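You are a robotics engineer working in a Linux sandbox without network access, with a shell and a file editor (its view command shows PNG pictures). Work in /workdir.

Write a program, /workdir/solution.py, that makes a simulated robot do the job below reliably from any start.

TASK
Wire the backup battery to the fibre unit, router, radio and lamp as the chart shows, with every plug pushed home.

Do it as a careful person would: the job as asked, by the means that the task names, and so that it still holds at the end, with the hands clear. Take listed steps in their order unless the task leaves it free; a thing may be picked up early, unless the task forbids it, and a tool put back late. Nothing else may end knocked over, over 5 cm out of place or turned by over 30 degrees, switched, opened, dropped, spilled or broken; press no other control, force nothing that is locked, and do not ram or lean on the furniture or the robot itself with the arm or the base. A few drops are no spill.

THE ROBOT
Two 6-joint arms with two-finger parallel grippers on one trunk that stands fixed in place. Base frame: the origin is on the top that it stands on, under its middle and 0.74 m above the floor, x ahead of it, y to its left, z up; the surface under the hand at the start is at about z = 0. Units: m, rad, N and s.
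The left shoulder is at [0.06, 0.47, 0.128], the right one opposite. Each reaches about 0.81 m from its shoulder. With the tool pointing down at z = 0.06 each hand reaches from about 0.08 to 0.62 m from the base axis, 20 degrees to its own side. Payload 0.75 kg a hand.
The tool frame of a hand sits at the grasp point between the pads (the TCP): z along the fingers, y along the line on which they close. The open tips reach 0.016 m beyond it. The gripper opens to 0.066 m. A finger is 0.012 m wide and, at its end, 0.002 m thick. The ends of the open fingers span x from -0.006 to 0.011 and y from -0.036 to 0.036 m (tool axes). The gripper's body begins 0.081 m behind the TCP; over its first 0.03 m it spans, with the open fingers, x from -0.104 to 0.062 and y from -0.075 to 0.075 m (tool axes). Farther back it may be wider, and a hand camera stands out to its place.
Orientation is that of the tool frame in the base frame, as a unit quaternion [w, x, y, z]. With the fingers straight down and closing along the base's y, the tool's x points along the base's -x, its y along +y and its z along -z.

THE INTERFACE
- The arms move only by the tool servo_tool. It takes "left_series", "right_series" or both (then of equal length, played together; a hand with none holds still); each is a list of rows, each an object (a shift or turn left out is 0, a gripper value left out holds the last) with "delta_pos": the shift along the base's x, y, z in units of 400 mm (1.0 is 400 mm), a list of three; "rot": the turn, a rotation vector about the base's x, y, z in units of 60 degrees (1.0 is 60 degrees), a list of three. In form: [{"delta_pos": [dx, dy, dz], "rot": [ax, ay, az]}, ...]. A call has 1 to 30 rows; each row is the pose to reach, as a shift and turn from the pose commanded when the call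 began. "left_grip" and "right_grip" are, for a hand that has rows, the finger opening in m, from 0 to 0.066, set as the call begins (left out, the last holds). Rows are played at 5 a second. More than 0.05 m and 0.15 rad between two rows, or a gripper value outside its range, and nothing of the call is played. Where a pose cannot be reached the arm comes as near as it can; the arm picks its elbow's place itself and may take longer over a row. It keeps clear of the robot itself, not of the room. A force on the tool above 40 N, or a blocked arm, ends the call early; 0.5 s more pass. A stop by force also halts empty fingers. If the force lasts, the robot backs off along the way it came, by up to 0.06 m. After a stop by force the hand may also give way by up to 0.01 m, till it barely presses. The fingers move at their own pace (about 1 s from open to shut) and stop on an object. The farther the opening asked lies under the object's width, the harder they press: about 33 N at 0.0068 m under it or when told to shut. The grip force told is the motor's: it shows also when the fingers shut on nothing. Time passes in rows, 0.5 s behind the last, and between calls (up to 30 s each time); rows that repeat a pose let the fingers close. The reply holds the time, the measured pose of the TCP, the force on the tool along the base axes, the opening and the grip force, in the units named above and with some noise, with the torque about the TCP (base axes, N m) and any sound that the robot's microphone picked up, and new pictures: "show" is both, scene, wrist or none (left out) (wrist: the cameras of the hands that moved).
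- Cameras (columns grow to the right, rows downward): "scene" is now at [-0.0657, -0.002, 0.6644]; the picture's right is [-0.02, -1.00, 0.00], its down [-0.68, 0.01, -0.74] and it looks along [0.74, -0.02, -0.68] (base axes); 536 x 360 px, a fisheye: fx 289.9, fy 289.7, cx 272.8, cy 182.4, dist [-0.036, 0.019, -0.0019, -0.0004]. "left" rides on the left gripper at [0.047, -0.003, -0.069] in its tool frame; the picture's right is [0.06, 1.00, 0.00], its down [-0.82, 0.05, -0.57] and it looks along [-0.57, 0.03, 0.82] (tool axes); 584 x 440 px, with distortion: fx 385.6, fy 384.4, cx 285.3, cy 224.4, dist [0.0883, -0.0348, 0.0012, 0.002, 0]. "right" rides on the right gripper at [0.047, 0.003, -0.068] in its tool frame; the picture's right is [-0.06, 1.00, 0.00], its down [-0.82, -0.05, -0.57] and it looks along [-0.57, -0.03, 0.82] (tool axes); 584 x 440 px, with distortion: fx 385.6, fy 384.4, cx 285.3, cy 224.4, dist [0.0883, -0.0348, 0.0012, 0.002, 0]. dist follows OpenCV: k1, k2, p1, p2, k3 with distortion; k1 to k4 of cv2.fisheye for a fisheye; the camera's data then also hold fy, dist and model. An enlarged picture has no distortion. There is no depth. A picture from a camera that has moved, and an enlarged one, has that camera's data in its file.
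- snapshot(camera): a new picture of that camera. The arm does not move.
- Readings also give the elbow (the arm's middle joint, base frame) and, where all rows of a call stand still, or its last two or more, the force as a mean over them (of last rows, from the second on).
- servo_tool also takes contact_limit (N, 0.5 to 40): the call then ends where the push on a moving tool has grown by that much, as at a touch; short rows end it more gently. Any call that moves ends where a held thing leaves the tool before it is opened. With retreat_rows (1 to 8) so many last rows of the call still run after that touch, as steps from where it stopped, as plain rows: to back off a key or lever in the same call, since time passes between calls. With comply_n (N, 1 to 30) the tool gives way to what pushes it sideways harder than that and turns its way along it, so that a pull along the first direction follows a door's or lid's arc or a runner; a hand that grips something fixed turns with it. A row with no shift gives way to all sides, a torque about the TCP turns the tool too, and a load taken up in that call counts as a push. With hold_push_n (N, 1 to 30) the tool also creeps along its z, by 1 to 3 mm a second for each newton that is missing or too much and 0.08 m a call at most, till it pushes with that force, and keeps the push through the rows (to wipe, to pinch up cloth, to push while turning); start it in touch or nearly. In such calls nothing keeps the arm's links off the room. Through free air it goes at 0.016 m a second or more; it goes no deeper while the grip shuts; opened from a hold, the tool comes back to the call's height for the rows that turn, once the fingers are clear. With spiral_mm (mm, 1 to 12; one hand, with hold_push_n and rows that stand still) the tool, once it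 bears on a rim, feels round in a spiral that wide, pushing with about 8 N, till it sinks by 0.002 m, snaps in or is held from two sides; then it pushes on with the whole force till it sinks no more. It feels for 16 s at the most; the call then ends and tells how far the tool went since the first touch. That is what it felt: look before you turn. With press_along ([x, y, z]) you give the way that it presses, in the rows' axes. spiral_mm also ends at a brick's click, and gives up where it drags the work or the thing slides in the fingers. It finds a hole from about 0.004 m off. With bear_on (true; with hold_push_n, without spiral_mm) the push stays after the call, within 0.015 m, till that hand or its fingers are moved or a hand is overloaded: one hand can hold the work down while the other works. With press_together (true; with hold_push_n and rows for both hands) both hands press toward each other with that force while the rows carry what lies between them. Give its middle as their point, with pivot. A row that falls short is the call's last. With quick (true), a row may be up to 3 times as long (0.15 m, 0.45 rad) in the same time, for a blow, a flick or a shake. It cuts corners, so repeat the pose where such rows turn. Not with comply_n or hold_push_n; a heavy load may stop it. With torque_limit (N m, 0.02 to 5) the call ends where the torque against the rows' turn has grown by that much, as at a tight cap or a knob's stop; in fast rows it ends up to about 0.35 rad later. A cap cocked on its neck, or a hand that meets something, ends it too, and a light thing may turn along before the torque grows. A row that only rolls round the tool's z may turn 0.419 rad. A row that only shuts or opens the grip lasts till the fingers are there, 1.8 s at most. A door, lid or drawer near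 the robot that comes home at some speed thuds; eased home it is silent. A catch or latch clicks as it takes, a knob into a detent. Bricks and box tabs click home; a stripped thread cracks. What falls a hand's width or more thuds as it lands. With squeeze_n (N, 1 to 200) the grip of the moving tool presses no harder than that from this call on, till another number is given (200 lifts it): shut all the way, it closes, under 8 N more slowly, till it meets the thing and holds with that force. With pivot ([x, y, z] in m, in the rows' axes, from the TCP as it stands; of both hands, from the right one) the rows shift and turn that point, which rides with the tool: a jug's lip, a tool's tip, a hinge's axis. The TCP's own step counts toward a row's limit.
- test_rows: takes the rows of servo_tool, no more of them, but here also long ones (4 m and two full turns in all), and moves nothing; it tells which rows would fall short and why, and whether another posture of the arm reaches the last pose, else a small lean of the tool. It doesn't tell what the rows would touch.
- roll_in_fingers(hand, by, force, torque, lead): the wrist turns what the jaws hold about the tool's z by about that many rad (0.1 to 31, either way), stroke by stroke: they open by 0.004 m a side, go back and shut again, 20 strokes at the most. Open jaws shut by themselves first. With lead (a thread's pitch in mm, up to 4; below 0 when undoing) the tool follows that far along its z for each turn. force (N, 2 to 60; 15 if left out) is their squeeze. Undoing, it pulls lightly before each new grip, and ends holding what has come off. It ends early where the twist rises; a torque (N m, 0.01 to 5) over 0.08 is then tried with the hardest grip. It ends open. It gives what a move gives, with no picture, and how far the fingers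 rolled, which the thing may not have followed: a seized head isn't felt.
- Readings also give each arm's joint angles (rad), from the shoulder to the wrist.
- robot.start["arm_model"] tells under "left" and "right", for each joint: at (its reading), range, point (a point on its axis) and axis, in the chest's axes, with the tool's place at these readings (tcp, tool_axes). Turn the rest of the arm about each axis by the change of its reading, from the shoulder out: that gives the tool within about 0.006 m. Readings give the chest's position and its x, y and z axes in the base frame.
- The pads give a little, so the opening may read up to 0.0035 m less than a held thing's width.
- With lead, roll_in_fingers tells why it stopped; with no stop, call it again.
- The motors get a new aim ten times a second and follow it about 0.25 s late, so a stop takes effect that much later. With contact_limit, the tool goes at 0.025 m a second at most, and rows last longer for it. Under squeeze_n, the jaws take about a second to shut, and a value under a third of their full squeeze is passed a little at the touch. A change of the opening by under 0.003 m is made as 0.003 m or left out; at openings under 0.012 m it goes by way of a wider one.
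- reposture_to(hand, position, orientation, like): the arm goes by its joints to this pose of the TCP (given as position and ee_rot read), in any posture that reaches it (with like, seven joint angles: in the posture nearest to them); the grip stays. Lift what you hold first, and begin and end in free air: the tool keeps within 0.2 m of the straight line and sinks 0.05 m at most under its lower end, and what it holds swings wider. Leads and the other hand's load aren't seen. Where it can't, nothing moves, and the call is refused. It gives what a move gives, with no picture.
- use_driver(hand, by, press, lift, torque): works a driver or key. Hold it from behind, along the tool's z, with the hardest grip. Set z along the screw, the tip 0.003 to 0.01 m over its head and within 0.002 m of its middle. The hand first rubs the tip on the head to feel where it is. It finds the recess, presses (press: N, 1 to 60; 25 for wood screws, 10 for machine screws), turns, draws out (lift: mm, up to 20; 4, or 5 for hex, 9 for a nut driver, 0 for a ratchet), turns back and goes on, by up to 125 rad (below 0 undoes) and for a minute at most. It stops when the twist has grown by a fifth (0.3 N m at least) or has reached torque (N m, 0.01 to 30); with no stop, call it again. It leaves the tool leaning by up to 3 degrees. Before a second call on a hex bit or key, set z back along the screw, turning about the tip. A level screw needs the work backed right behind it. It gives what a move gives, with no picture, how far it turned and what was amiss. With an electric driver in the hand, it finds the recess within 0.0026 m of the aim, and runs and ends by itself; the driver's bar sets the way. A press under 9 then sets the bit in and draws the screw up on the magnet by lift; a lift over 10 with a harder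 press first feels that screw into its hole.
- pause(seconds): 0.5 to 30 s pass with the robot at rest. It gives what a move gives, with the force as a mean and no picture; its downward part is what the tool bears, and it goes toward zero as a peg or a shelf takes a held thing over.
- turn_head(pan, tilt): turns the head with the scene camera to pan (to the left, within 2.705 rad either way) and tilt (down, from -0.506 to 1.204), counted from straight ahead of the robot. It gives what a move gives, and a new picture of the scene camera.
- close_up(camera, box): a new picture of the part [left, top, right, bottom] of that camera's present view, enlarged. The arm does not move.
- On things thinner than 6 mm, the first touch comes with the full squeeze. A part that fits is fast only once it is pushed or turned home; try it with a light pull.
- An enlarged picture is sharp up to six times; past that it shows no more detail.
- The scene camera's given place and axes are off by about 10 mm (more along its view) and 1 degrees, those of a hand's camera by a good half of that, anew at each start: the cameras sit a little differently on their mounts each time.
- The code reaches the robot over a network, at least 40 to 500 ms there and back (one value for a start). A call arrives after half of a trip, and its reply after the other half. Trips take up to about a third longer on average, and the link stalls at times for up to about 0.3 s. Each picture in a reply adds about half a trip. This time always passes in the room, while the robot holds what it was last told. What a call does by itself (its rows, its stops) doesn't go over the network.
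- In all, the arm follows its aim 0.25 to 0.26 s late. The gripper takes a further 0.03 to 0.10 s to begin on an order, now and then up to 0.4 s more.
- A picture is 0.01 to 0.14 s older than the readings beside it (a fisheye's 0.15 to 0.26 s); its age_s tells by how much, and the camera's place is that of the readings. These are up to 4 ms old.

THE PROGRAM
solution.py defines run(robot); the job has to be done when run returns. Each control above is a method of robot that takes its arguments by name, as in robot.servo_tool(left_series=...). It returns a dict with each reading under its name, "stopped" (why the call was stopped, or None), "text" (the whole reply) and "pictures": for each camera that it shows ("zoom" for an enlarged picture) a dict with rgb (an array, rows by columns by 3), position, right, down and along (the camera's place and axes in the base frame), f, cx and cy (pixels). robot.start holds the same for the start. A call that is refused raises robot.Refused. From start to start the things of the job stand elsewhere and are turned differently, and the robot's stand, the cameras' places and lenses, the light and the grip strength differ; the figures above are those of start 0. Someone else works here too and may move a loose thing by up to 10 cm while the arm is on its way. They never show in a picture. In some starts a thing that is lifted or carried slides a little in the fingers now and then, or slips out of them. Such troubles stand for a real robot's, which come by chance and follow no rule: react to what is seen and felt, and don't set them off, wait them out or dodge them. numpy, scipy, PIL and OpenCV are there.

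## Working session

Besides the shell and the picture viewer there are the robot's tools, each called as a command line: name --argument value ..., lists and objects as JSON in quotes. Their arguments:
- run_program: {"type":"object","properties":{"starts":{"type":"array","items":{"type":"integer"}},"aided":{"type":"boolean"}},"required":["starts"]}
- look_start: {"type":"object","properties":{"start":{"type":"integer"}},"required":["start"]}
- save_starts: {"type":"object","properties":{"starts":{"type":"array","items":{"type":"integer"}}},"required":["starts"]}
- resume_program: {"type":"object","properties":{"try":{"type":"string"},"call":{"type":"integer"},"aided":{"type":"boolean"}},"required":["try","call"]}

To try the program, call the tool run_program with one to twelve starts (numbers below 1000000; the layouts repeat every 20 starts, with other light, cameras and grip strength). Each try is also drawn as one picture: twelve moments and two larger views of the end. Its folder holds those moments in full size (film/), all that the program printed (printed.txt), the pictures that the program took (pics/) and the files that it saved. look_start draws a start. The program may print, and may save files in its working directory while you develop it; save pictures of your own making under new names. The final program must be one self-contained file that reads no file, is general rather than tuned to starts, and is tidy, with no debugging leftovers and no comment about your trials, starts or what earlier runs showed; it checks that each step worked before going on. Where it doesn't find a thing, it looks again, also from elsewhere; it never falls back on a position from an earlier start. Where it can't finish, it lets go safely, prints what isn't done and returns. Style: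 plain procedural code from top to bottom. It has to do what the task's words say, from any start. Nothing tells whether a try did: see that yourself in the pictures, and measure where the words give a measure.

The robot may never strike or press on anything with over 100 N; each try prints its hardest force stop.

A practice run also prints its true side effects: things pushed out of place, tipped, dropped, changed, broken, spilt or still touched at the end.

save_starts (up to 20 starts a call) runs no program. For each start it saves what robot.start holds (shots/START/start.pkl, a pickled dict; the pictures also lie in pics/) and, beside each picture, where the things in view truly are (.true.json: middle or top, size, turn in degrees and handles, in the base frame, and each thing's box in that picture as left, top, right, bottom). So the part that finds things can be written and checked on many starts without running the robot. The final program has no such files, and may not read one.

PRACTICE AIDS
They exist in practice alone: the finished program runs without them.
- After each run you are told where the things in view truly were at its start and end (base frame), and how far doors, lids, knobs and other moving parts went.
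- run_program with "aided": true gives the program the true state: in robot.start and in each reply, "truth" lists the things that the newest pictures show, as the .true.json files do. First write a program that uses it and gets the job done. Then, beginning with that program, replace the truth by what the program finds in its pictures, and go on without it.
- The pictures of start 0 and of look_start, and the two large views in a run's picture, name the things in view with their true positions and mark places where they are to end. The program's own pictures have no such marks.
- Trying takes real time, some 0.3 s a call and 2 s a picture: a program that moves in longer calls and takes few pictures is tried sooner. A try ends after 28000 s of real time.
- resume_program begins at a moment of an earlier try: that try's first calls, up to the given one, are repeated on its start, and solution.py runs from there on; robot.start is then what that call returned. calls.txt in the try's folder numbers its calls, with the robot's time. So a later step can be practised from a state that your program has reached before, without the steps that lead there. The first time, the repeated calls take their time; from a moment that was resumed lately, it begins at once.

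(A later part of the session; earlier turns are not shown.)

```bash
cd /workdir && cat src/p3_fit.py src/p4_room.py src/p5_table.py
```

```text
# ---------------------------------------------------------------- fitting shapes to edges
# A shape is a list of convex parts (corners, mix). The mix weighs red, green and blue so that the
# part is brighter than what lies around it; ANY_MIX stands for an edge of any colour.

ANY_MIX = (0.0, 0.0, 0.0)
HOLE_MIX = (-0.33, -0.33, -0.33)


def placed(corners, place, axes):
    return place + np.asarray(corners) @ axes.T


def box(xs, ys, zs):
    return np.array([[x, y, z] for x in xs for y in ys for z in zs], float)


def hull_of(view, corners):
    """The corners on the outline of a convex part, their pixels, and the outward normal of each side."""
    pixels = project(view, corners)
    ring = cv2.convexHull(pixels.astype(np.float32), returnPoints=False)[:, 0]
    sides = np.roll(pixels[ring], -1, axis=0) - pixels[ring]
    lengths = np.maximum(np.linalg.norm(sides, axis=1), 1e-9)
    return corners[ring], pixels[ring], sides[:, ::-1] * [1, -1] / lengths[:, None], lengths


def outline(view, parts, place, axes, spacing, covers):
    """Points on the outlines of the parts that nothing covers, with their outward normals and mixes."""
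    hulls = [hull_of(view, placed(corners, place, axes)) for corners, _ in parts]
    covers, found = [hull_of(view, corners) for corners in covers], []
    for hull, (_, mix) in zip(hulls, parts):
        ring, _, normals, lengths = hull
        marks = np.r_[0, np.cumsum(lengths)]
        along = np.arange(spacing / 2, min(marks[-1], 4000), spacing)
        side = np.searchsorted(marks, along) - 1
        share = ((along - marks[side]) / lengths[side])[:, None]
        points = ring[side] * (1 - share) + np.roll(ring, -1, axis=0)[side] * share
        pixels = project(view, points)
        shown = np.all((pixels > 3) & (pixels < np.array(view.rgb.shape[1::-1]) - 4), axis=1)
        for _, rim, outward, _ in covers + [other for other in hulls if other is not hull and mix is not HOLE_MIX]:
            shown &= ((pixels[:, None] - rim) * outward).sum(2).max(1) > 2.5
        found.append(np.c_[points, normals[side], np.tile(mix, (len(side), 1))][shown])
    return np.split(np.concatenate(found), [3, 5], axis=1)


def edge_strength(drop, mixes):
    return np.where(mixes.any(-1), (drop * mixes).sum(-1), 0.6 * np.linalg.norm(drop, axis=-1))


def slide_shape(view, parts, place, axes, reach, contrast, depths=(0.0,), covers=()):
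    """Try the shape at all shifts across the line of sight; gives the share of edges met at the best, and its place."""
    sight = unit(place - view.place)
    best = (0.0, place)
    for depth in depths:
        moved = place + depth * sight
        scale = view.focal[0] / ((moved - view.place) @ view.axes[:, 2])
        stride = max(1.5, reach * scale / 22)
        points, normals, mixes = outline(view, parts, moved, axes, max(0.0018 * scale, 3.0), covers)
        if len(points) < 8:
            continue
        pixels, normals = project(view, points), normals * (1 + stride)
        steps = np.arange(-reach * scale, reach * scale + stride, stride)
        shifts = np.stack(np.meshgrid(steps, steps), -1).reshape(-1, 1, 2)
        drop = sample(view.smooth, shifts + pixels - normals) - sample(view.smooth, shifts + pixels + normals)
        scores = np.clip(edge_strength(drop, mixes) / contrast, -0.3, 1).mean(1)
        if scores.max() > best[0]:
            best = (scores.max(), moved + view.axes[:, :2] @ shifts[scores.argmax(), 0] / scale)
    return best


def find_edges(view, pixels, normals, mixes, reach):
    """How far along each normal the strongest edge lies, and how strong it is."""
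    steps = np.arange(-reach - 1.5, reach + 1.6, 0.5)
    profile = sample(view.smooth, pixels[:, None] + steps[:, None] * normals[:, None])
    drop = edge_strength(profile[:, :-4] - profile[:, 4:], mixes[:, None])
    peak = (drop * (1 - 0.4 * (steps[2:-2] / reach) ** 2))[:, 1:-1].argmax(1) + 1
    before, at, after = (drop[np.arange(len(drop)), peak + k] for k in (-1, 0, 1))
    fine = np.clip(0.25 * (after - before) / np.maximum(2 * at - before - after, 1e-3), -0.5, 0.5)
    return steps[peak + 2] + fine, at


def fit_shape(view, parts, place, axes, spread, contrast, covers=(), reaches=(10, 7, 4, 3, 2, 2)):
    """Lay the outlines on the picture's edges; spread is how far place and turn may be off, in the shape's axes."""
    change, share = np.zeros(6), 0.0
    spread = np.array(spread, float)
    moved, turned = place, axes
    for reach in reaches:
        points, normals, mixes = outline(view, parts, moved, turned, 3.0, covers)
        if len(points) < 20:
            return SimpleNamespace(place=place, axes=axes, share=0.0)
        pixels = project(view, points)
        gaps, strength = find_edges(view, pixels, normals, mixes, reach)
        motions = list(axes.T) + [np.cross(axis, points - moved) for axis in axes.T]
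        slopes = np.transpose([((project(view, points + 1e-5 * motion) - pixels) * normals).sum(1) / 1e-5
                               for motion in motions])
        trust = np.clip(strength / contrast - 0.3, 0, 1)
        step = np.zeros(6)
        for width in (2.0, 1.0, 0.6, 0.5):
            weights = trust * np.maximum(0, 1 - ((gaps - slopes @ step) / (0.6 + width * reach)) ** 2) ** 2
            step = np.linalg.solve(slopes.T * weights @ slopes + np.diag(spread ** -2),
                                   slopes.T @ (weights * gaps) - change / spread ** 2)
        change += step
        moved, turned = place + axes @ change[:3], axes @ turn(change[3:])
        share = np.mean((trust > 0.1) * np.maximum(0, 1 - ((gaps - slopes @ step) / 2.5) ** 2))
    return SimpleNamespace(place=moved, axes=turned, share=share)


# ---------------------------------------------------------------- the shapes of fingers, plugs and sockets

FINGER = np.r_[box((-0.001, 0.009), (0.0, 0.0013), [0.016]), box((-0.0147, 0.0167), (0.0036, 0.0193), [-0.024])]
FINGER_MIX = (-1.0, 0.0, 1.0)
METAL_MIX = (-0.6, 0.0, 1.0)
MIX = {'blue': (-0.5, 0.0, 1.0), 'yellow': (0.5, 0.5, -0.6), 'orange': (1.0, 0.0, -0.6), 'white': (0.0, 0.0, 1.0)}
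BODY = 0.028
# Widths and heights of the body, the metal tip, the socket's plate and its hole; then the tip's length.
KINDS = {'round': SimpleNamespace(body=(0.01244, 0.01244), tip=(0.0055, 0.0055), plate=(0.014, 0.014),
                                  hole=(0.00625, 0.0061), length=0.0093),
         'flat': SimpleNamespace(body=(0.017, 0.010), tip=(0.012, 0.0045), plate=(0.022, 0.014),
                                 hole=(0.01305, 0.0054), length=0.009),
         'small': SimpleNamespace(body=(0.017, 0.010), tip=(0.0083, 0.0026), plate=(0.022, 0.014),
                                  hole=(0.00945, 0.0034), length=0.0065)}


def fingers(width):
    return [(FINGER + Y * width / 2) * [1, side, 1] for side in (1, -1)]


def section(x, size, radius, steps=4):
    """Points round a cross-section with rounded corners, square to the x axis."""
    angles = np.linspace(0, np.pi / 2, steps + 1)
    corner = np.c_[np.full(steps + 1, x), np.array(size) / 2 - radius + radius * np.c_[np.cos(angles), np.sin(angles)]]
    return np.concatenate([corner * [1, y, z] for y in (1, -1) for z in (1, -1)])


def plug_body(kind):
    """The body's corners; the plug's x points out of its tip, from the body's middle."""
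    size, rounding, rings = np.array(KINDS[kind].body), 0.001 if kind == 'round' else 0.0018, []
    for angle in np.linspace(0, np.pi / 2, 4):
        inset = rounding * (1 - np.cos(angle))
        radius = (size[0] / 2 if kind == 'round' else rounding) - inset
        rings.append(section(rounding * (1 - np.sin(angle)) - BODY / 2, size - 2 * inset, radius))
    rear = np.concatenate(rings)
    return np.r_[rear, section(BODY / 2, size, size[0] / 2) if kind == 'round' else rear * [-1, 1, 1]]


def plug_tip(kind):
    size, end = np.array(KINDS[kind].tip), BODY / 2 + KINDS[kind].length
    nose = size / 2 if kind == 'round' else size * [1, 0.5] - [0.0012, 0]
    return np.concatenate([section(x, across, across[0] / 2 if kind == 'round' else 0.0)
                           for x, across in ((BODY / 2, size), (end - 0.002, size), (end, nose))])


def plug_collar(margin=0.0):
    return np.concatenate([section(-BODY / 2 - behind, (2 * radius, 2 * radius), radius)
                           for behind, radius in ((0.0, 0.0036 + margin), (0.011, 0.00275 + 2 * margin))])


def socket_parts(kind):
    """The hole and the plate round it; the socket's x points into it."""
    sizes = KINDS[kind]
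    return [(section(-0.0004, sizes.hole, sizes.hole[1] / 2 if kind == 'round' else 0.0, 8), HOLE_MIX),
            (section(0, sizes.plate, 0.0), ANY_MIX)]


def calibrate_camera(job, hand, view):
    """Find the open fingertips against the table, and from them where the camera sits on the hand."""
    place, axes = view.tool
    parts = [(corners, FINGER_MIX) for corners in fingers(opening(job, hand))]
    _, guess = slide_shape(view, parts, place, axes, 0.016, 30, np.arange(-0.026, 0.027, 0.002))
    fit = fit_shape(view, parts, guess, axes, [0.003] * 3 + [0.004] * 3, 12)
    if fit.share > 0.7:
        job.mount[hand].error = job.mount[hand].error - axes.T @ (fit.place - place)
    return fit.share > 0.7


# ---------------------------------------------------------------- keeping clear of the things on the board

# Boxes in the board's frame (its origin lies under the middle of the battery's face): x from, y from, x to, y to, top.
OBSTACLES = np.array([[-0.13, -0.106, 0.0, 0.106, 0.108],      # battery
                      [-0.074, -0.062, -0.056, 0.062, 0.149],  # its handle
                      [-0.06, 0.13, 0.0, 0.27, 0.106],         # radio
                      [-0.047, 0.236, -0.043, 0.252, 0.15],    # its aerial
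                      [-0.047, 0.229, -0.043, 0.24, 0.19],
                      [-0.046, 0.229, -0.046, 0.229, 0.23],
                      [-0.09, 0.305, -0.005, 0.387, 0.153],    # lamp
                      [-0.09, -0.39, 0.0, 0.39, 0.070],        # router, fibre unit and the lamp's foot
                      [-0.095, -0.275, -0.075, -0.15, 0.162],  # the router's aerials
                      *([-0.3, -0.202, -0.09 - 0.36 * top, 0.21, top]  # the chart, which leans back
                        for top in np.linspace(0.16, 0.41, 14))])
HAND = np.concatenate([box((-0.015, 0.017), (-0.035, 0.035), [-0.025]),
                       box((-0.022, 0.03), (-0.05, 0.0, 0.05), [-0.06]),
                       box((-0.03, 0.005, 0.04), np.linspace(-0.075, 0.075, 9), (-0.081, -0.11)),
                       box((-0.04, -0.055, -0.07, -0.085), (-0.022, 0.0, 0.022), [-0.099]),
                       box([-0.104], (-0.022, 0.0, 0.022), (-0.11, -0.13)),
                       box([0.065], (-0.022, 0.022), (-0.065, -0.1))])


def clearance(job, hand, place, axes):
    """How far hand and arm keep off the table and the things on the board, beyond the room that errors need."""
    arm = arm_points(job, hand, place, axes)
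    points = np.r_[(placed(HAND, place, job.tilt[hand].T @ axes) - job.board.place) @ job.board.axes, arm]
    room = np.r_[0.002 + 0.06 * np.linalg.norm(HAND, axis=1), np.full(len(arm), ARM_RADIUS)]
    beyond = np.maximum(points[:, None] - OBSTACLES[:, 2:], 0)
    beyond[..., :2] = np.maximum(beyond[..., :2], OBSTACLES[:, :2] - points[:, None, :2])
    return np.min(np.minimum(np.linalg.norm(beyond, axis=2).min(1), points[:, 2]) - room)


def feasible(job, hand, place, axes, slack=0.0):
    """Whether the hand can take this pose, with so much reach and half as much room to spare."""
    return reachable(hand, place, axes, slack, 0.06 + 5 * slack) and clearance(job, hand, place, axes) > slack / 2


def travel(job, hand, place, axes, grip=None, heights=(0.10, 0.14, 0.18, 0.22), pace=0.035):
    """Go up, across and down to a pose, no higher than it takes to keep clear; the other arm makes way first."""
    if job.busy not in (None, hand):
        park(job, job.busy)
    job.busy = hand
    start, start_axes = tool_pose(job, hand)
    for height in heights:
        poses = [(np.r_[start[:2], max(start[2], height)], start_axes), (np.r_[place[:2], max(place[2], height)], axes),
                 (place, axes)]
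        path = [forward(hand, joints)[:2] for joints in joint_path(job, hand, poses[:2], 0.02)]
        if all(clearance(job, hand, *pose) > 0 for pose in path if pose[0][2] > height - 0.005):
            break
    move(job, hand, *poses, pace=pace, grip=grip)


def park_pose(hand):
    return np.array([0.42, 0.46 * SIDE[hand], 0.22]), hand_axes(100 * SIDE[hand])


def park(job, hand):
    job.busy = hand
    travel(job, hand, *park_pose(hand), heights=(0.14, 0.18, 0.22))
    take_command(job, hand, *park_pose(hand))
    job.trim[hand], job.busy = np.zeros(6), None


# ---------------------------------------------------------------- finding the leads on the table

COLOURS = tuple(MIX)
BOARD_EDGE = 0.014
TABLE_EDGES = (0.29, 0.58)
# The ways a plug may lie: level, on its edge, rolled or pitched.
TILTS = (0 * X, np.pi / 2 * X, 0.55 * X, -0.55 * X, 0.35 * Y, -0.35 * Y)
# Where to look for a plug, counted from where it should be: all over the table, then in between.
SEARCH_STEPS = [0.075 * step for step in sorted(range(-14, 15), key=lambda step: (step % 2, abs(step)))]


def colour_of(rgb):
    """The number of the lead colour that each pixel is nearest to."""
    red, green, blue = np.moveaxis(np.asarray(rgb, float), -1, 0)
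    return np.select([blue > 1.35 * red, blue > 0.68 * red, green - blue > 0.7 * (red - blue)],
                     [COLOURS.index(name) for name in ('blue', 'white', 'yellow')], COLOURS.index('orange'))


def table_map(job, hand, view, middle, half, height=0.004):
    """The table round a point as seen from above, 1 mm a cell: the cells, which are seen, and the lead colour in each."""
    xs, ys = (middle[k] + np.arange(-half[k], half[k], 0.001) for k in (0, 1))
    cells = np.stack(np.meshgrid(xs, ys, [height], indexing='ij'), -1)[:, :, 0]
    pixels = project(view, cells)
    free = np.ones(view.rgb.shape[:2], np.uint8)
    for corners in fingers(opening(job, hand)):
        longer = np.r_[corners, corners[4:] + (corners[4:] - corners[:4]) * 0.3]
        cv2.fillConvexPoly(free, np.clip(hull_of(view, placed(longer, *view.tool))[1], -9000, 9000).astype(np.int32), 0)
    for socket in [socket for socket in job.sockets.values() if socket.filled]:
        corners = placed(box((-0.045, 0.0), *[(-0.013, 0.013)] * 2), socket.place, socket.axes)
        cv2.fillConvexPoly(free, np.clip(hull_of(view, corners)[1], -9000, 9000).astype(np.int32), 0)
    free = cv2.erode(free, np.ones((7, 7)), borderValue=0)
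    ahead, across, _ = np.moveaxis((cells - job.board.place) @ job.board.axes, -1, 0)
    seen = (sample(free, pixels) > 0) & (ahead > BOARD_EDGE) & (ahead < TABLE_EDGES[0]) & (np.abs(across) < TABLE_EDGES[1])
    rgb = sample(view.rgb, pixels)
    if seen.any():
        rgb[~seen] = np.median(rgb[seen], axis=0)
    wood = cv2.medianBlur(rgb, 51).astype(float) + 1
    colours = colour_of(rgb)
    stands_out = np.where(colours == COLOURS.index('blue'), rgb[..., 2] > 1.3 * wood[..., 2],
                          (rgb / wood)[..., :2].mean(-1) > 1.27)
    return SimpleNamespace(cells=cells, seen=seen, colours=np.where(seen & stands_out, colours, -1))


def plug_guesses(table, colour):
    """Where the map holds something of this colour with the outline of a plug, the likeliest first."""
    own = (table.colours == COLOURS.index(colour)).astype(np.float32)
    own_or_hidden = np.maximum(own, 0.5 * ((table.colours >= 0) | ~table.seen)).astype(np.float32)
    x, y = np.mgrid[-30:31, -30:31]
    scores, angles = [], np.arange(0, 360, 10)
    for angle in angles:
        along, across = x * heading(angle)[0] + y * heading(angle)[1], abs(y * heading(angle)[0] - x * heading(angle)[1])
        body, collar = (abs(along) < 13) & (across < 5.5), (abs(along + 22) < 6) & (across < 2.5)
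        flanks, ahead = (abs(along) < 18) & (abs(across - 12.5) < 2), (abs(along - 22) < 5) & (across < 7)
        scores.append(cv2.filter2D(own_or_hidden, -1, body / body.sum(), borderType=cv2.BORDER_CONSTANT)
                      + cv2.filter2D(own, -1, 0.3 * (body / body.sum() + collar / collar.sum() - ahead / ahead.sum())
                                     - flanks / flanks.sum(), borderType=cv2.BORDER_CONSTANT))
    best, guesses = np.max(scores, 0), []
    while best.max() > 1.1 and len(guesses) < 6:
        row, column = np.unravel_index(best.argmax(), best.shape)
        guesses.append(SimpleNamespace(place=table.cells[row, column] * [1, 1, 0] + 0.006 * Z, score=best.max(),
                                       axes=turn(Z * np.radians(angles[np.argmax(scores, 0)[row, column]]))))
        cv2.circle(best, (int(column), int(row)), 30, 0, -1)
    return guesses


def fit_plug(view, colour, kind, place, axes, spread, covers, reaches=(12, 8, 5, 3, 2)):
    fit = SimpleNamespace(place=place, axes=axes)
    for mix, contrast, stage in ((MIX[colour], 20, reaches), (ANY_MIX, 12, (3, 2, 2))):
        fit = fit_shape(view, [(plug_body(kind), mix)], fit.place, fit.axes, spread, contrast,
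                        [*covers, placed(plug_collar(0.0005), fit.place, fit.axes)], stage)
    return SimpleNamespace(colour=colour, kind=kind, **vars(fit))


def has_colour(view, plug):
    top = placed(box(np.linspace(-0.012, 0.012, 9), (-0.003, 0, 0.003), [0.002]), plug.place, plug.axes)
    return COLOURS[colour_of(np.median(sample(view.smooth, project(view, top)[None])[0], axis=0))] == plug.colour


def match_plug(view, colour, kind, place, axes, reach, covers):
    """Fit a whole plug near a pose; its score counts body, collar and tip, and favours one that lies level."""
    parts = [(plug_body(kind), MIX[colour]), (plug_collar(), MIX[colour]), (plug_tip(kind), METAL_MIX)]
    span = np.linalg.norm(place - view.place)
    spread = [0.05 * span] * 3 + [0.03 if kind == 'round' else 0.1, 0.06, 0.1]
    _, place = slide_shape(view, parts, place, axes, reach, 40, np.linspace(-0.09, 0.09, 7) * span, covers)
    fit = fit_shape(view, parts, place, axes, spread, 20, covers, (12, 8, 5))
    plug = fit_plug(view, colour, kind, fit.place, fit.axes, spread, covers, (3, 2))
    covers = [*covers, placed(plug_body(kind), plug.place, plug.axes)]
    collar, metal = (slide_shape(view, [part], plug.place, plug.axes, 0.0005, 25, covers=covers)[0] for part in parts[1:])
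    plug.score = plug.share + 0.4 * metal + 0.3 * collar - 0.35 * min(abs(plug.axes[2, 1]), 0.4) - 0.2 * abs(plug.axes[2, 0])
    return plug


def recognise_plug(job, hand, guess, colour, kinds, reach=0.006, turns=TILTS):
    """Enlarge a guess; gives the plug there, with how far its kind leads over the others, or None."""
    view = close_up(job, hand, guess.place + box(*[(-0.024 - reach, 0.024 + reach)] * 2, [0.0]))
    if view is None:
        return None
    covers = [placed(corners, *view.tool) for corners in fingers(opening(job, hand))]
    fits = []
    for vector in turns:
        axes = turn(Z * np.radians(bearing_of(guess.axes))) @ turn(vector)
        fits += [match_plug(view, colour, kind, guess.place, axes, reach, covers)
                 for kind in kinds if kind != 'round' or not vector[0]]
        if max(fit.score for fit in fits) > 1.42:
            break
    plug = max(fits, key=lambda fit: fit.score)
    plug.lead = plug.score - max([fit.score for fit in fits if fit.kind != plug.kind], default=0.0)
    trace('recognise', colour, plug.kind, plug.score, plug.share, 'lead', plug.lead, plug.place, 'bearing', bearing_of(plug.axes), 'tilt', np.degrees(np.arcsin(plug.axes[2, :2])), len(fits))
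    if plug.share < 0.5 or plug.score < 0.85 or abs(plug.place[2]) > 0.035 or not has_colour(view, plug):
        return None
    # Its size tells only roughly how far off it is, but it cannot lie under the table's top.
    sight = plug.place - view.place
    plug.place = plug.place + sight * max(0.0, 0.003 - plug.place[2]) / sight[2]
    return plug


def look_down(job, across):
    """Look at the table from above, at this distance to the left; gives the hand that looks and the table's map."""
    hand = 'left' if across > (-0.03 if job.busy == 'left' else 0.03) else 'right'
    ahead, stand = job.board.place[0] + 0.16, SIDE[hand] * max(0.11, abs(across))
    for height in (0.32, 0.30, 0.28):
        pose = aim_camera(job, hand, np.array([ahead, stand, height]), (ahead - 0.005, across, 0), 50 * stand)
        if reachable(hand, *pose):
            break
    travel(job, hand, *pose, grip=0.066)
    return hand, table_map(job, hand, snapshot(job, hand), (ahead + 0.005, across), (0.16, 0.18))


def find_plug(job, socket, within):
    """Look over the table for a socket's loose plug, from where it is thought to lie outwards."""
    glimpsed, job.glimpsed = job.glimpsed, None
    if glimpsed:
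        return glimpsed
    mate = job.sockets[socket.mate]
    looks = [socket.lies + step for step in SEARCH_STEPS
             if abs(step) < within and abs(socket.lies + step - job.board.place[1]) < 0.58]
    for count, across in enumerate(looks):
        hand, table = look_down(job, across)
        guesses = [guess for guess in plug_guesses(table, socket.colour) if abs(guess.place[1] - socket.lies) < within]
        trace('look', hand, across, [np.r_[guess.place[:2], guess.score] for guess in guesses])
        for guess in sorted(guesses, key=lambda guess: (guess.score < 1.4, abs(guess.place[1] - socket.lies)))[:3]:
            plug = recognise_plug(job, hand, guess, socket.colour, sorted({socket.kind, mate.kind}), turns=TILTS + (np.pi * Z,))
            if plug and plug.lead > 0.15:
                if plug.kind == socket.kind:
                    return plug
            elif guess.score > 1.3 and np.abs(guess.place[1] - np.array(looks[:count + 1])).min() > 0.05:
                looks.insert(count + 1, guess.place[1])
            elif plug and (mate.filled or abs(plug.place[1] - socket.lies) < abs(plug.place[1] - mate.lies)):
                # Its tip does not tell which end this is, but the other end is elsewhere.
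                plug.kind = socket.kind
                return plug
    raise Lost('no loose %s plug is in sight' % socket.colour)
```

```bash
cd /workdir && cat src/p6_board.py src/p7_pick.py
```

```text
# ---------------------------------------------------------------- the board and its sockets

# Each socket's kind, its distance to the left of the battery's middle, and how much nearer its plate's glare makes it look.
SOCKETS = {'9 V': ('round', -0.075, 0.0011), '12 V': ('round', -0.025, 0.0011),
           'USB A': ('flat', 0.025, 0.0), 'USB B': ('flat', 0.075, 0.0),
           'router': ('round', -0.202, 0.0009), 'fibre unit': ('round', -0.346, 0.0),
           'radio': ('small', 0.198, 0.0002), 'lamp': ('round', 0.346, 0.0008)}
PORTS = tuple(SOCKETS)[:4]
SOCKET_HEIGHT = 0.042
INWARDS = np.diag([-1.0, -1.0, 1.0])


def match_ports(view, face):
    """How well and where a row of dark holes in light plates lies on the upright plane at this distance."""
    ys, zs = np.arange(-0.30, 0.26, 0.001), np.arange(0.01, 0.075, 0.001)
    cells = np.stack(np.meshgrid([face], ys, zs, indexing='ij'), -1)[0]
    light = sample(view.smooth.min(2), project(view, cells))
    scores = []
    for kind, across, _ in (SOCKETS[port] for port in PORTS):
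        wide = round((KINDS[kind].plate[0] + KINDS[kind].hole[0]) * 250)
        rim = np.min([np.roll(light, step, (0, 1)) for step in ((wide, 0), (-wide, 0), (0, 5), (0, -5))], axis=0)
        spot = cv2.dilate(np.clip((rim - light) / (rim + 20), 0, 1), np.ones((3, 3)))
        scores.append(np.roll(spot, -round(across * 1000), 0))
    total = np.sort(scores, axis=0)[:3].mean(0)
    return total.max(), cells[np.unravel_index(total.argmax(), total.shape)]


def find_board(job):
    """Find the battery's ports; the devices stand in a row with them."""
    for hand, stand, towards in (('left', 0.13, 0.0), ('right', -0.13, -0.03), ('left', 0.17, 0.07), ('right', -0.17, -0.1)):
        travel(job, hand, *aim_camera(job, hand, np.array([0.47, stand, 0.21]), (0.30, towards, 0.04), 15 * SIDE[hand]),
               grip=0.066)
        view = snapshot(job, hand)
        score, place = max((match_ports(view, face) for face in np.arange(0.23, 0.385, 0.005)), key=lambda match: match[0])
        parts = [(corners - Y * SOCKETS[port][1], mix) for port in PORTS for corners, mix in socket_parts(SOCKETS[port][0])]
        covers = [placed(corners, *view.tool) for corners in fingers(opening(job, hand))]
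        fit = fit_shape(view, parts, place, INWARDS, [0.01] * 3 + [0.05] * 3, 15, covers, (4, 3, 2, 2))
        trace('board', score, place, fit.share, fit.place)
        if score > 0.25 and fit.share > 0.7:
            job.board = SimpleNamespace(place=fit.place * [1, 1, 0], axes=np.eye(3))
            return
    raise Setback('the battery is not in sight')


def tool_for(place, axes, held):
    """The tool pose that puts what it holds, given in the tool's frame, at this pose."""
    tool_axes = axes @ held.axes.T
    return place - tool_axes @ held.place, tool_axes


def plug_before(socket, gap):
    """The pose of a plug whose tip is this far in front of the socket."""
    return socket.place - socket.axes[:, 0] * (gap + KINDS[socket.kind].length + BODY / 2), socket.axes


def find_hole(view, socket, reach):
    """How clearly and where, near a socket's place, a dark hole lies in a light plate."""
    size = np.array(KINDS[socket.kind].hole)
    steps = np.arange(-reach, reach, 0.0004)
    shifts = np.stack(np.meshgrid([0.0], steps, steps), -1).reshape(-1, 1, 3)
    hole, plate = (sample(view.smooth.min(2), project(view, placed(shifts + section(0, ring, ring[1] / 2), socket.place, socket.axes)))
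                   for ring in (0.55 * size, size + 0.0045))
    light = np.percentile(plate, 20, axis=1)
    scores = (light - hole.max(1)) / (light + 20)
    return scores.max(), placed(shifts[scores > scores.max() - 0.05].mean(0)[0], socket.place, socket.axes)


def fit_socket(view, socket, reach, covers):
    """Find a socket whose hole is in full view."""
    score, place = find_hole(view, socket, reach)
    parts = socket_parts(socket.kind)
    _, place = slide_shape(view, parts, place, socket.axes, 0.0015, 40, np.linspace(-reach, reach, 13), covers)
    fit = fit_shape(view, parts, place, socket.axes, [reach / 3] * 3 + [0.06] * 3, 10, covers, (6, 4, 3, 2, 2))
    trace(' hole', score)
    fit.share *= score > 0.4
    return fit


def look_at_socket(job, socket, reach):
    """Stand the empty hand in front of a socket, as it will hold the plug; gives the hand and the socket's fit."""
    hand = 'left' if socket.place[1] > 0.03 else 'right'
    axes = hand_axes(10 * SIDE[hand], 12)
    place = socket.place + [0.06, 0, 0.03]
    travel(job, hand, place, axes, grip=0.045, heights=(0.07, 0.1, 0.14, 0.18))
    view = close_up(job, hand, placed(box((-0.03, 0), *[(-0.016 - reach, 0.016 + reach)] * 2), socket.place, socket.axes))
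    if view is None:
        raise Setback('the socket of the %s is out of view' % socket.name)
    return hand, fit_socket(view, socket, reach, [placed(corners, *view.tool) for corners in fingers(opening(job, hand))])


def find_sockets(job):
    """Look at each socket from near by, and lay the board's frame along them."""
    job.sockets, seen_axes = {}, {}
    for name in ('radio', 'lamp', 'USB B', 'USB A', '12 V', '9 V', 'router', 'fibre unit'):
        kind, across, _ = SOCKETS[name]
        socket = SimpleNamespace(name=name, kind=kind, axes=job.board.axes @ INWARDS, across=across, filled=False,
                                 place=placed([0, across, SOCKET_HEIGHT], job.board.place, job.board.axes))
        for reach in (0.016, 0.024):
            hand, fit = look_at_socket(job, socket, reach)
            trace('socket', name, fit.share, fit.place, np.degrees(turn_vector(fit.axes @ INWARDS)))
            if fit.share > 0.6:
                break
        else:
            raise Setback('the socket of the %s is not in sight' % name)
        socket.place = fit.place
        job.sockets[name] = socket
        seen_axes.setdefault(hand, []).append(fit.axes)
        offsets = np.array([known.across for known in job.sockets.values()])
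        places = np.array([known.place for known in job.sockets.values()])
        spread = offsets - offsets.mean()
        job.board.axes = turn(-Z * (spread @ places[:, 0]) / (spread @ spread + 0.005))
        job.board.place = (places.mean(0) - job.board.axes[:, 1] * offsets.mean()) * [1, 1, 0]
        # The sockets are level, so the slant at which a hand sees them is the error of its readings.
        for hand, seen in seen_axes.items():
            job.tilt[hand] = turn(np.median([turn_vector(axes @ INWARDS @ job.board.axes.T) for axes in seen], axis=0))


def calibrate_cameras(job):
    for hand in HANDS:
        for across in (0.40, 0.30, 0.22, 0.35):
            travel(job, hand, *aim_camera(job, hand, np.array([0.48, across * SIDE[hand], 0.28]),
                                          (0.46, across * SIDE[hand], 0), 20 * SIDE[hand]), grip=0.04, heights=(0.2,))
            set_grip(job, hand, 0.04)
            view = close_up(job, hand, placed(box((-0.015, 0.02), (-0.042, 0.042), [0.016]), *tool_pose(job, hand)))
            if calibrate_camera(job, hand, view):
                break
        else:
            raise Setback('the %s fingertips are not in sight' % hand)


# ---------------------------------------------------------------- picking plugs up and laying them down
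# A grip is a hand with a facing (180 when the plug points away from the camera, else 0), a pitch and a roll.

PAD_MIDDLE = 0.004
PUSH_GRIP = -0.005
COLLAR_GRIP = -BODY / 2 - 0.008
LEANS = (0, 10, -10, 20, -20)
PITCHES = range(-40, 31, 10)
LOOK_HEIGHTS = (0.06, 0.025)
CARRY_HEIGHTS = (0.085, 0.12, 0.16, 0.2)


def bearing_of(axes):
    return np.degrees(np.arctan2(axes[1, 0], axes[0, 0]))


def lying(kind, place, bearing):
    return SimpleNamespace(kind=kind, place=np.r_[place[:2], KINDS[kind].body[1] / 2], axes=turn(Z * np.radians(bearing)))


def on_edge(plug):
    return plug.kind != 'round' and abs(plug.axes[2, 1]) > 0.8


def grip_pose(plug, grip, shift=PUSH_GRIP):
    """The tool pose that holds a plug this far ahead of its middle, the fingertips just off the table."""
    pitch = np.radians(grip.pitch)
    slope = np.clip(np.arcsin(plug.axes[2, 0]), -0.35, 0.35)
    axes = turn(Z * np.radians(bearing_of(plug.axes))) @ turn(-Y * slope) @ hand_axes(grip.facing, grip.pitch, grip.roll)
    depth = 0.016 - (KINDS[plug.kind].body[1] / 2 - 0.0004 - 0.005 * abs(np.sin(pitch))) / np.cos(pitch)
    return plug.place + plug.axes[:, 0] * shift - axes @ [PAD_MIDDLE, 0, depth], axes


def can_take(job, plug, grip, slack):
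    place, axes = grip_pose(plug, grip)
    return feasible(job, grip.hand, place, axes, slack) and reachable(grip.hand, place - axes[:, 2] * 0.045, axes, slack - 0.005)


def turns_short_way(hand, first, second):
    """Whether the wrist gets from one pose to the other without winding the lead round the long way."""
    midway = forward(hand, (inverse(hand, *first) + inverse(hand, *second)) / 2)[1]
    return midway[:2, 1] @ unit(first[1][:2, 1] + second[1][:2, 1] + 1e-9) > 0.5


def upright_grip(job, plug, hand, facing, slack, pitches, rolls):
    """The least leaning grip with this hand and facing that reaches the plug, or None."""
    for pitch, roll in sorted(product(pitches, rolls), key=lambda lean: np.hypot(lean[0] - 3, 1.6 * lean[1])):
        grip = SimpleNamespace(hand=hand, facing=facing, pitch=pitch, roll=roll)
        if can_take(job, plug, grip, slack):
            return grip
    return None


def push_pose(job, socket, grip, gap, shift=PUSH_GRIP):
    """The tool pose that holds a plug with this grip, its tip at a gap from the socket."""
    place, axes = plug_before(altered(socket, axes=job.board.axes @ INWARDS), gap)
    place, axes = grip_pose(altered(socket, place=place, axes=axes), altered(grip, roll=grip.lean), shift)
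    return place, job.tilt[grip.hand] @ axes


def joint_ways(jacobian, way):
    """Which way each joint turns when the tool moves along a way."""
    return np.sign(np.linalg.solve(jacobian, np.r_[way, 0, 0, 0]))


def stances(job, socket, shift, leans, hands=HANDS):
    """The hands, pitches and sideways leans for a push into a socket; first those where least friction shows as force."""
    grips = [SimpleNamespace(hand=hand, facing=180, pitch=pitch, roll=0, lean=lean)
             for hand in hands for pitch in (5, 8, 11, 14, 18, 22, 26, 30, 34) for lean in leans]
    for slack in (0.004, 0.0, -0.004, -0.008):
        found = [grip for grip in grips if all(feasible(job, grip.hand, *push_pose(job, socket, grip, gap, shift), slack)
                                               for gap in (-KINDS[socket.kind].length, 0.005))]
        if found:
            break
    for grip in found:
        jacobian = forward(grip.hand, inverse(grip.hand, *push_pose(job, socket, grip, 0.0, shift)))[2]
        friction = np.linalg.solve(jacobian.T, FRICTION * STIFFNESS * joint_ways(jacobian, -X))[:3]
        grip.cost = np.linalg.norm(1.5 * friction - 15 * X) + 0.4 * abs(grip.pitch - 18) + 0.2 * abs(grip.lean)
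    return sorted(found, key=lambda grip: grip.cost)[:10]


def pushing_grip(job, plug, socket, slack):
    """A grip that takes the plug where it lies and can push it into the socket, or None."""
    for roll in LEANS if plug.kind == 'round' else (0, 8, -8):
        for stance in socket.stances:
            grip = altered(stance, roll=roll)
            if can_take(job, plug, grip, slack) and turns_short_way(grip.hand, grip_pose(plug, grip),
                                                                    push_pose(job, socket, grip, 0)):
                return grip
    return None


def free_spots(job, plug, wanted):
    """Places on the table for a plug, first those near the wanted one and clear of the other leads."""
    _, table = look_down(job, wanted[1])
    others = (table.colours >= 0) & (table.colours != COLOURS.index(plug.colour))
    room = cv2.distanceTransform((~others).astype(np.uint8), cv2.DIST_L2, 3) / 1000
    spots = []
    for cell, free in zip(table.cells[::15, ::15].reshape(-1, 3), room[::15, ::15].ravel()):
        ahead, across, _ = (cell - job.board.place) @ job.board.axes
        if 0.07 < ahead < 0.23 and abs(across) < 0.52:
            spots.append((np.linalg.norm(cell[:2] - wanted[:2]) + 8 * max(0.0, 0.035 - free), cell))
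    return [cell for _, cell in sorted(spots, key=lambda spot: spot[0])]


def plan_lay(job, plug, grips, spots, turn_by, rolls):
    """The first spot where one of the grips can lay the plug down, so turned; gives that grip, the plug and the grip there."""
    for cell, grip in product(spots, grips):
        laid = lying(plug.kind, cell, bearing_of(plug.axes) + turn_by)
        pitches = [pitch for pitch in PITCHES if abs(pitch - grip.pitch) <= 20]
        put = upright_grip(job, laid, grip.hand, grip.facing, 0.0, pitches, rolls)
        if put and turns_short_way(grip.hand, grip_pose(plug, grip), grip_pose(laid, put)):
            return grip, laid, put
    return None


def plan_shift(job, plug, spots, turn_by):
    """Choose a grip, one of the spots and the grip to lay the plug down there, turned as far as the wrist allows."""
    for slack, share in ((0.012, 1.0), (0.012, 0.6), (0.0, 1.0), (0.012, 0.3), (0.0, 0.5), (0.0, 0.0)):
        # The fingers roll a flat plug with them, and too far rolled it ends on its edge.
        rolls = range(-30, 31, 10) if plug.kind == 'round' else (0, 10, -10) if slack else (0, 10, -10, 20, -20)
        grips = filter(None, [upright_grip(job, plug, hand, facing, slack, PITCHES, rolls) for hand in HANDS for facing in (0, 180)])
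        grips = sorted(grips, key=lambda grip: np.hypot(grip.pitch, 1.6 * grip.roll) + grip.facing / 100)
        plan = plan_lay(job, plug, grips, spots, share * turn_by, rolls)
        if plan:
            return plan
    raise Setback('the %s plug lies out of reach' % plug.colour)


def cluttered(table, plug, shift, within):
    """How much of the other leads lies this near to the plug's left and right sides, where the fingers would come down."""
    along, across, _ = np.moveaxis((table.cells - plug.place) @ turn(Z * np.radians(bearing_of(plug.axes))), -1, 0)
    beside = np.abs(across) - KINDS[plug.kind].body[0] / 2
    other = (table.colours >= 0) & (table.colours != COLOURS.index(plug.colour))
    near = other & (np.abs(along - shift) < 0.007) & (beside > 0.0005) & (beside < within)
    return np.array([np.sum(near & (across > 0)), np.sum(near & (across < 0))])


def rolled_like(axes, model):
    across = unit(np.cross(np.cross(axes[:, 0], model[:, 1]), axes[:, 0]))
    return np.c_[axes[:, 0], across, np.cross(axes[:, 0], across)]


def in_tool(view, plug):
    """A plug's pose, and its tip, in the frame of the tool that carries the camera."""
    place, axes = (plug.place - view.tool[0]) @ view.tool[1], view.tool[1].T @ plug.axes
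    tip = place + axes[:, 0] * (BODY / 2 + KINDS[plug.kind].length)
    return altered(plug, place=place, axes=axes, tip=tip)


def held_now(job, hand, plug):
    """Look at the plug between the fingers; gives its pose in the tool's frame."""
    view = close_up(job, hand, placed(plug.place + box(*[(-0.017, 0.017)] * 2, [0.0]), *tool_pose(job, hand)))
    half = KINDS[plug.kind].body[0] / 2
    pads = [placed(box((-0.004, 0.010), (side * (half - 0.002), side * (half + 0.003)), (0.0105, 0.011)), *view.tool)
            for side in (1, -1)]
    place, axes = placed(plug.place, *view.tool), view.tool[1] @ plug.axes
    spread = [0.003, 0.002, 0.003, 0.2 if plug.kind == 'round' else 0.03, 0.15, 0.05]
    fit = max((fit_plug(view, plug.colour, plug.kind, place, axes @ turn(X * roll), spread, pads, (8, 6, 4, 3))
               for roll in ((0.0, 0.2) if plug.kind == 'round' else (0.0,))), key=lambda candidate: candidate.share)
    for pitch in (0.0, 0.2, -0.2) if fit.share < 0.8 else ():
        tilted = axes @ turn(Y * pitch)
        _, slid = slide_shape(view, [(plug_body(plug.kind), MIX[plug.colour])], place, tilted, 0.007, 40, (-0.002, 0.002), pads)
        fit = max(fit, fit_plug(view, plug.colour, plug.kind, slid, tilted, spread, pads, (16, 12, 8, 5, 3)),
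                  key=lambda candidate: candidate.share)
    if plug.kind == 'round':
        fit.axes = rolled_like(fit.axes, axes)
    fit = in_tool(view, fit)
    trace('held', fit.share, fit.place * 1000, fit.tip * 1000, np.degrees(turn_vector(fit.axes @ np.diag([-1, 1, -1.]))), opening(job, hand))
    if fit.share < 0.55 or abs(fit.place[1]) > 0.003:
        raise Setback('the %s plug is not between the fingers' % plug.colour)
    return fit


def pick_up(job, plug, grip, shifts, firmly=False):
    """Take a plug off the table, where its sides are free; gives the pose it should have in the tool's frame."""
    hand, width = grip.hand, KINDS[plug.kind].body[0]
    place, axes = grip_pose(plug, grip)
    travel(job, hand, place - axes[:, 2] * LOOK_HEIGHTS[0], axes, grip=0.05)
    table = table_map(job, hand, snapshot(job, hand), plug.place, (0.06, 0.06))
    guesses = [guess for guess in plug_guesses(table, plug.colour) if guess.axes[:, 0] @ plug.axes[:, 0] > 0.8]
    looks = (recognise_plug(job, hand, guess, plug.colour, [plug.kind], reach) for guess, reach
             in [(guess, 0.006) for guess in guesses[:1]] + [(plug, 0.012)])
    seen = next(filter(None, looks), None)
    if not seen:
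        raise Setback('the %s plug is no longer where it was' % plug.colour)
    shifts = [shift for shift in np.roll(shifts, job.setbacks) if feasible(job, hand, *grip_pose(seen, grip, shift), -0.004)]
    shift = min(shifts, key=lambda shift: cluttered(table, seen, shift, 0.009).sum() // 6, default=0.0)
    crowded = cluttered(table, seen, shift, 0.003).sum() >= 6
    trace('pick', plug.colour, plug.kind, vars(grip), seen.place, bearing_of(seen.axes), shift, cluttered(table, seen, shift, 0.009), cluttered(table, seen, shift, 0.003))
    if not shifts or (firmly and (crowded or on_edge(seen))):
        job.glimpsed = seen
        raise Setback('the %s plug cannot be taken this way' % plug.colour)
    # Where another lead is near, the finger comes down close to the plug and wedges the two apart.
    left, right = np.where(cluttered(table, seen, shift, 0.009) < 8, 0.0055, 0.0012)
    aside = heading(bearing_of(seen.axes) + 90) * (left - right) / 2
    place, axes = grip_pose(seen, grip, shift)
    nudge(job, hand, place + aside - axes[:, 2] * LOOK_HEIGHTS[1], axes)
    seen = recognise_plug(job, hand, seen, plug.colour, [plug.kind]) or seen
    place, axes = grip_pose(seen, grip, shift)
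    set_grip(job, hand, width + left + right)
    nudge(job, hand, place + aside - axes[:, 2] * 0.014, axes)
    move(job, hand, (place + aside + Z * (0.002 if crowded else 0.0), axes), pace=0.004)
    trace(' down', (tool_pose(job, hand)[0] - place) @ axes * 1000, place[2])
    if firmly and (place - tool_pose(job, hand)[0]) @ axes[:, 2] > 0.005:
        raise Setback('the fingers do not get down beside the %s plug' % plug.colour)
    job.holding = 'loose'
    set_grip(job, hand, 0.0)
    least = KINDS[plug.kind].body[0 if firmly else 1] - 0.004
    if least < opening(job, hand) < width + (0.002 if firmly else 0.004):
        lifted = place + Z * 0.035 + X * max(0.0, job.board.place[0] + 0.06 - place[0]), axes
        move(job, hand, (place + Z * 0.015, axes), lifted, pace=0.008)
        if opening(job, hand) > least:
            seen.place, seen.axes = (seen.place - place) @ axes * [1, 0, 1], hand_axes(grip.facing, grip.pitch).T
            return seen
    raise Setback('the fingers missed the %s plug' % plug.colour)


def let_go(job, hand, width=0.032):
    """Open the fingers and draw them straight back."""
    set_grip(job, hand, width)
    job.holding = None
    place, axes = tool_pose(job, hand)
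    move(job, hand, (place - axes[:, 2] * 0.03, axes), pace=0.008)
    renew_command(job, hand)


def tip_over(job, plug, grip, spots):
    """Lay down a flat plug that stood on its edge: rolled past level in the air for its lead to follow, then let go at a slant."""
    # The twist in the lead lets it fall to one side only, so the two sides are tried in turn.
    job.slant = -job.slant
    hand, side = grip.hand, -job.slant if grip.facing else job.slant
    for farthest, turn_by, cell in product((120, 90, 60), (0, 30, -30, 60, -60), spots[:400:2]):
        laid = lying(plug.kind, cell, bearing_of(plug.axes) + turn_by)
        steps = [(0, 0.12), (farthest / 2, 0.13), (farthest, 0.14), (70, 0.08), (50, 0.03), (50, 0.009)]
        poses = [(place + Z * height, axes) for roll, height in steps
                 for place, axes in [grip_pose(laid, altered(grip, pitch=0, roll=roll * side), 0.0)]]
        if all(feasible(job, hand, *pose) for pose in poses[::-1]) and turns_short_way(hand, grip_pose(plug, grip), poses[0]):
            trace('tip over', laid.place, farthest, turn_by, side)
            travel(job, hand, *poses[0], heights=CARRY_HEIGHTS, pace=0.02)
            move(job, hand, *poses[1:-1], pace=0.015)
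            move(job, hand, poses[-1], pace=0.006)
            let_go(job, hand, opening(job, hand) + 0.016)
            return laid.place[1]
    raise Setback('there is no room to tip the %s plug over' % plug.colour)


def shift_plug(job, plug, spots, turn_by, by_way_of=None):
    """Lay a plug down at one of the spots, turned; gives how far to the left it then lies."""
    grip, laid, put = plan_shift(job, plug, spots, turn_by)
    trace('shift', plug.place, bearing_of(plug.axes), 'to', laid.place, bearing_of(laid.axes), vars(put))
    pick_up(job, plug, grip, (0.0, PUSH_GRIP, 0.004, -0.009, 0.008))
    hand, (place, axes) = grip.hand, grip_pose(laid, put, 0.0)
    if plug.kind != 'round' and opening(job, hand) < 0.013:
        return tip_over(job, plug, grip, spots)
    if by_way_of is not None:
        # A plug that is turned high over the table twists its lead, so it comes down first.
        travel(job, hand, by_way_of, tool_pose(job, hand)[1], heights=CARRY_HEIGHTS, pace=0.02)
        move(job, hand, (np.r_[by_way_of[:2], 0.07], tool_pose(job, hand)[1]), pace=0.02)
    # The plug comes in tip first, so that its lead trails straight behind it and does not swing it round.
    behind = [place - laid.axes[:, 0] * run + Z * (0.02 + 0.2 * run) for run in (0.15, 0.12, 0.09, 0.06, 0.03, 0.0)]
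    behind = next((point for point in behind if feasible(job, hand, point, lean_to_reach(job, hand, point, axes), -0.001)
                   and np.linalg.norm(wrist_offset(hand, point, axes)) < REACH + 0.06), behind[-1])
    trace(' trail', behind, place)
    if by_way_of is None:
        travel(job, hand, behind, axes, heights=CARRY_HEIGHTS, pace=0.02)
    move(job, hand, (behind, axes), (place + Z * 0.015, axes), pace=0.015)
    move(job, hand, (place + Z * 0.002, axes), pace=0.006)
    let_go(job, hand, opening(job, hand) + 0.016)
    return laid.place[1]
```

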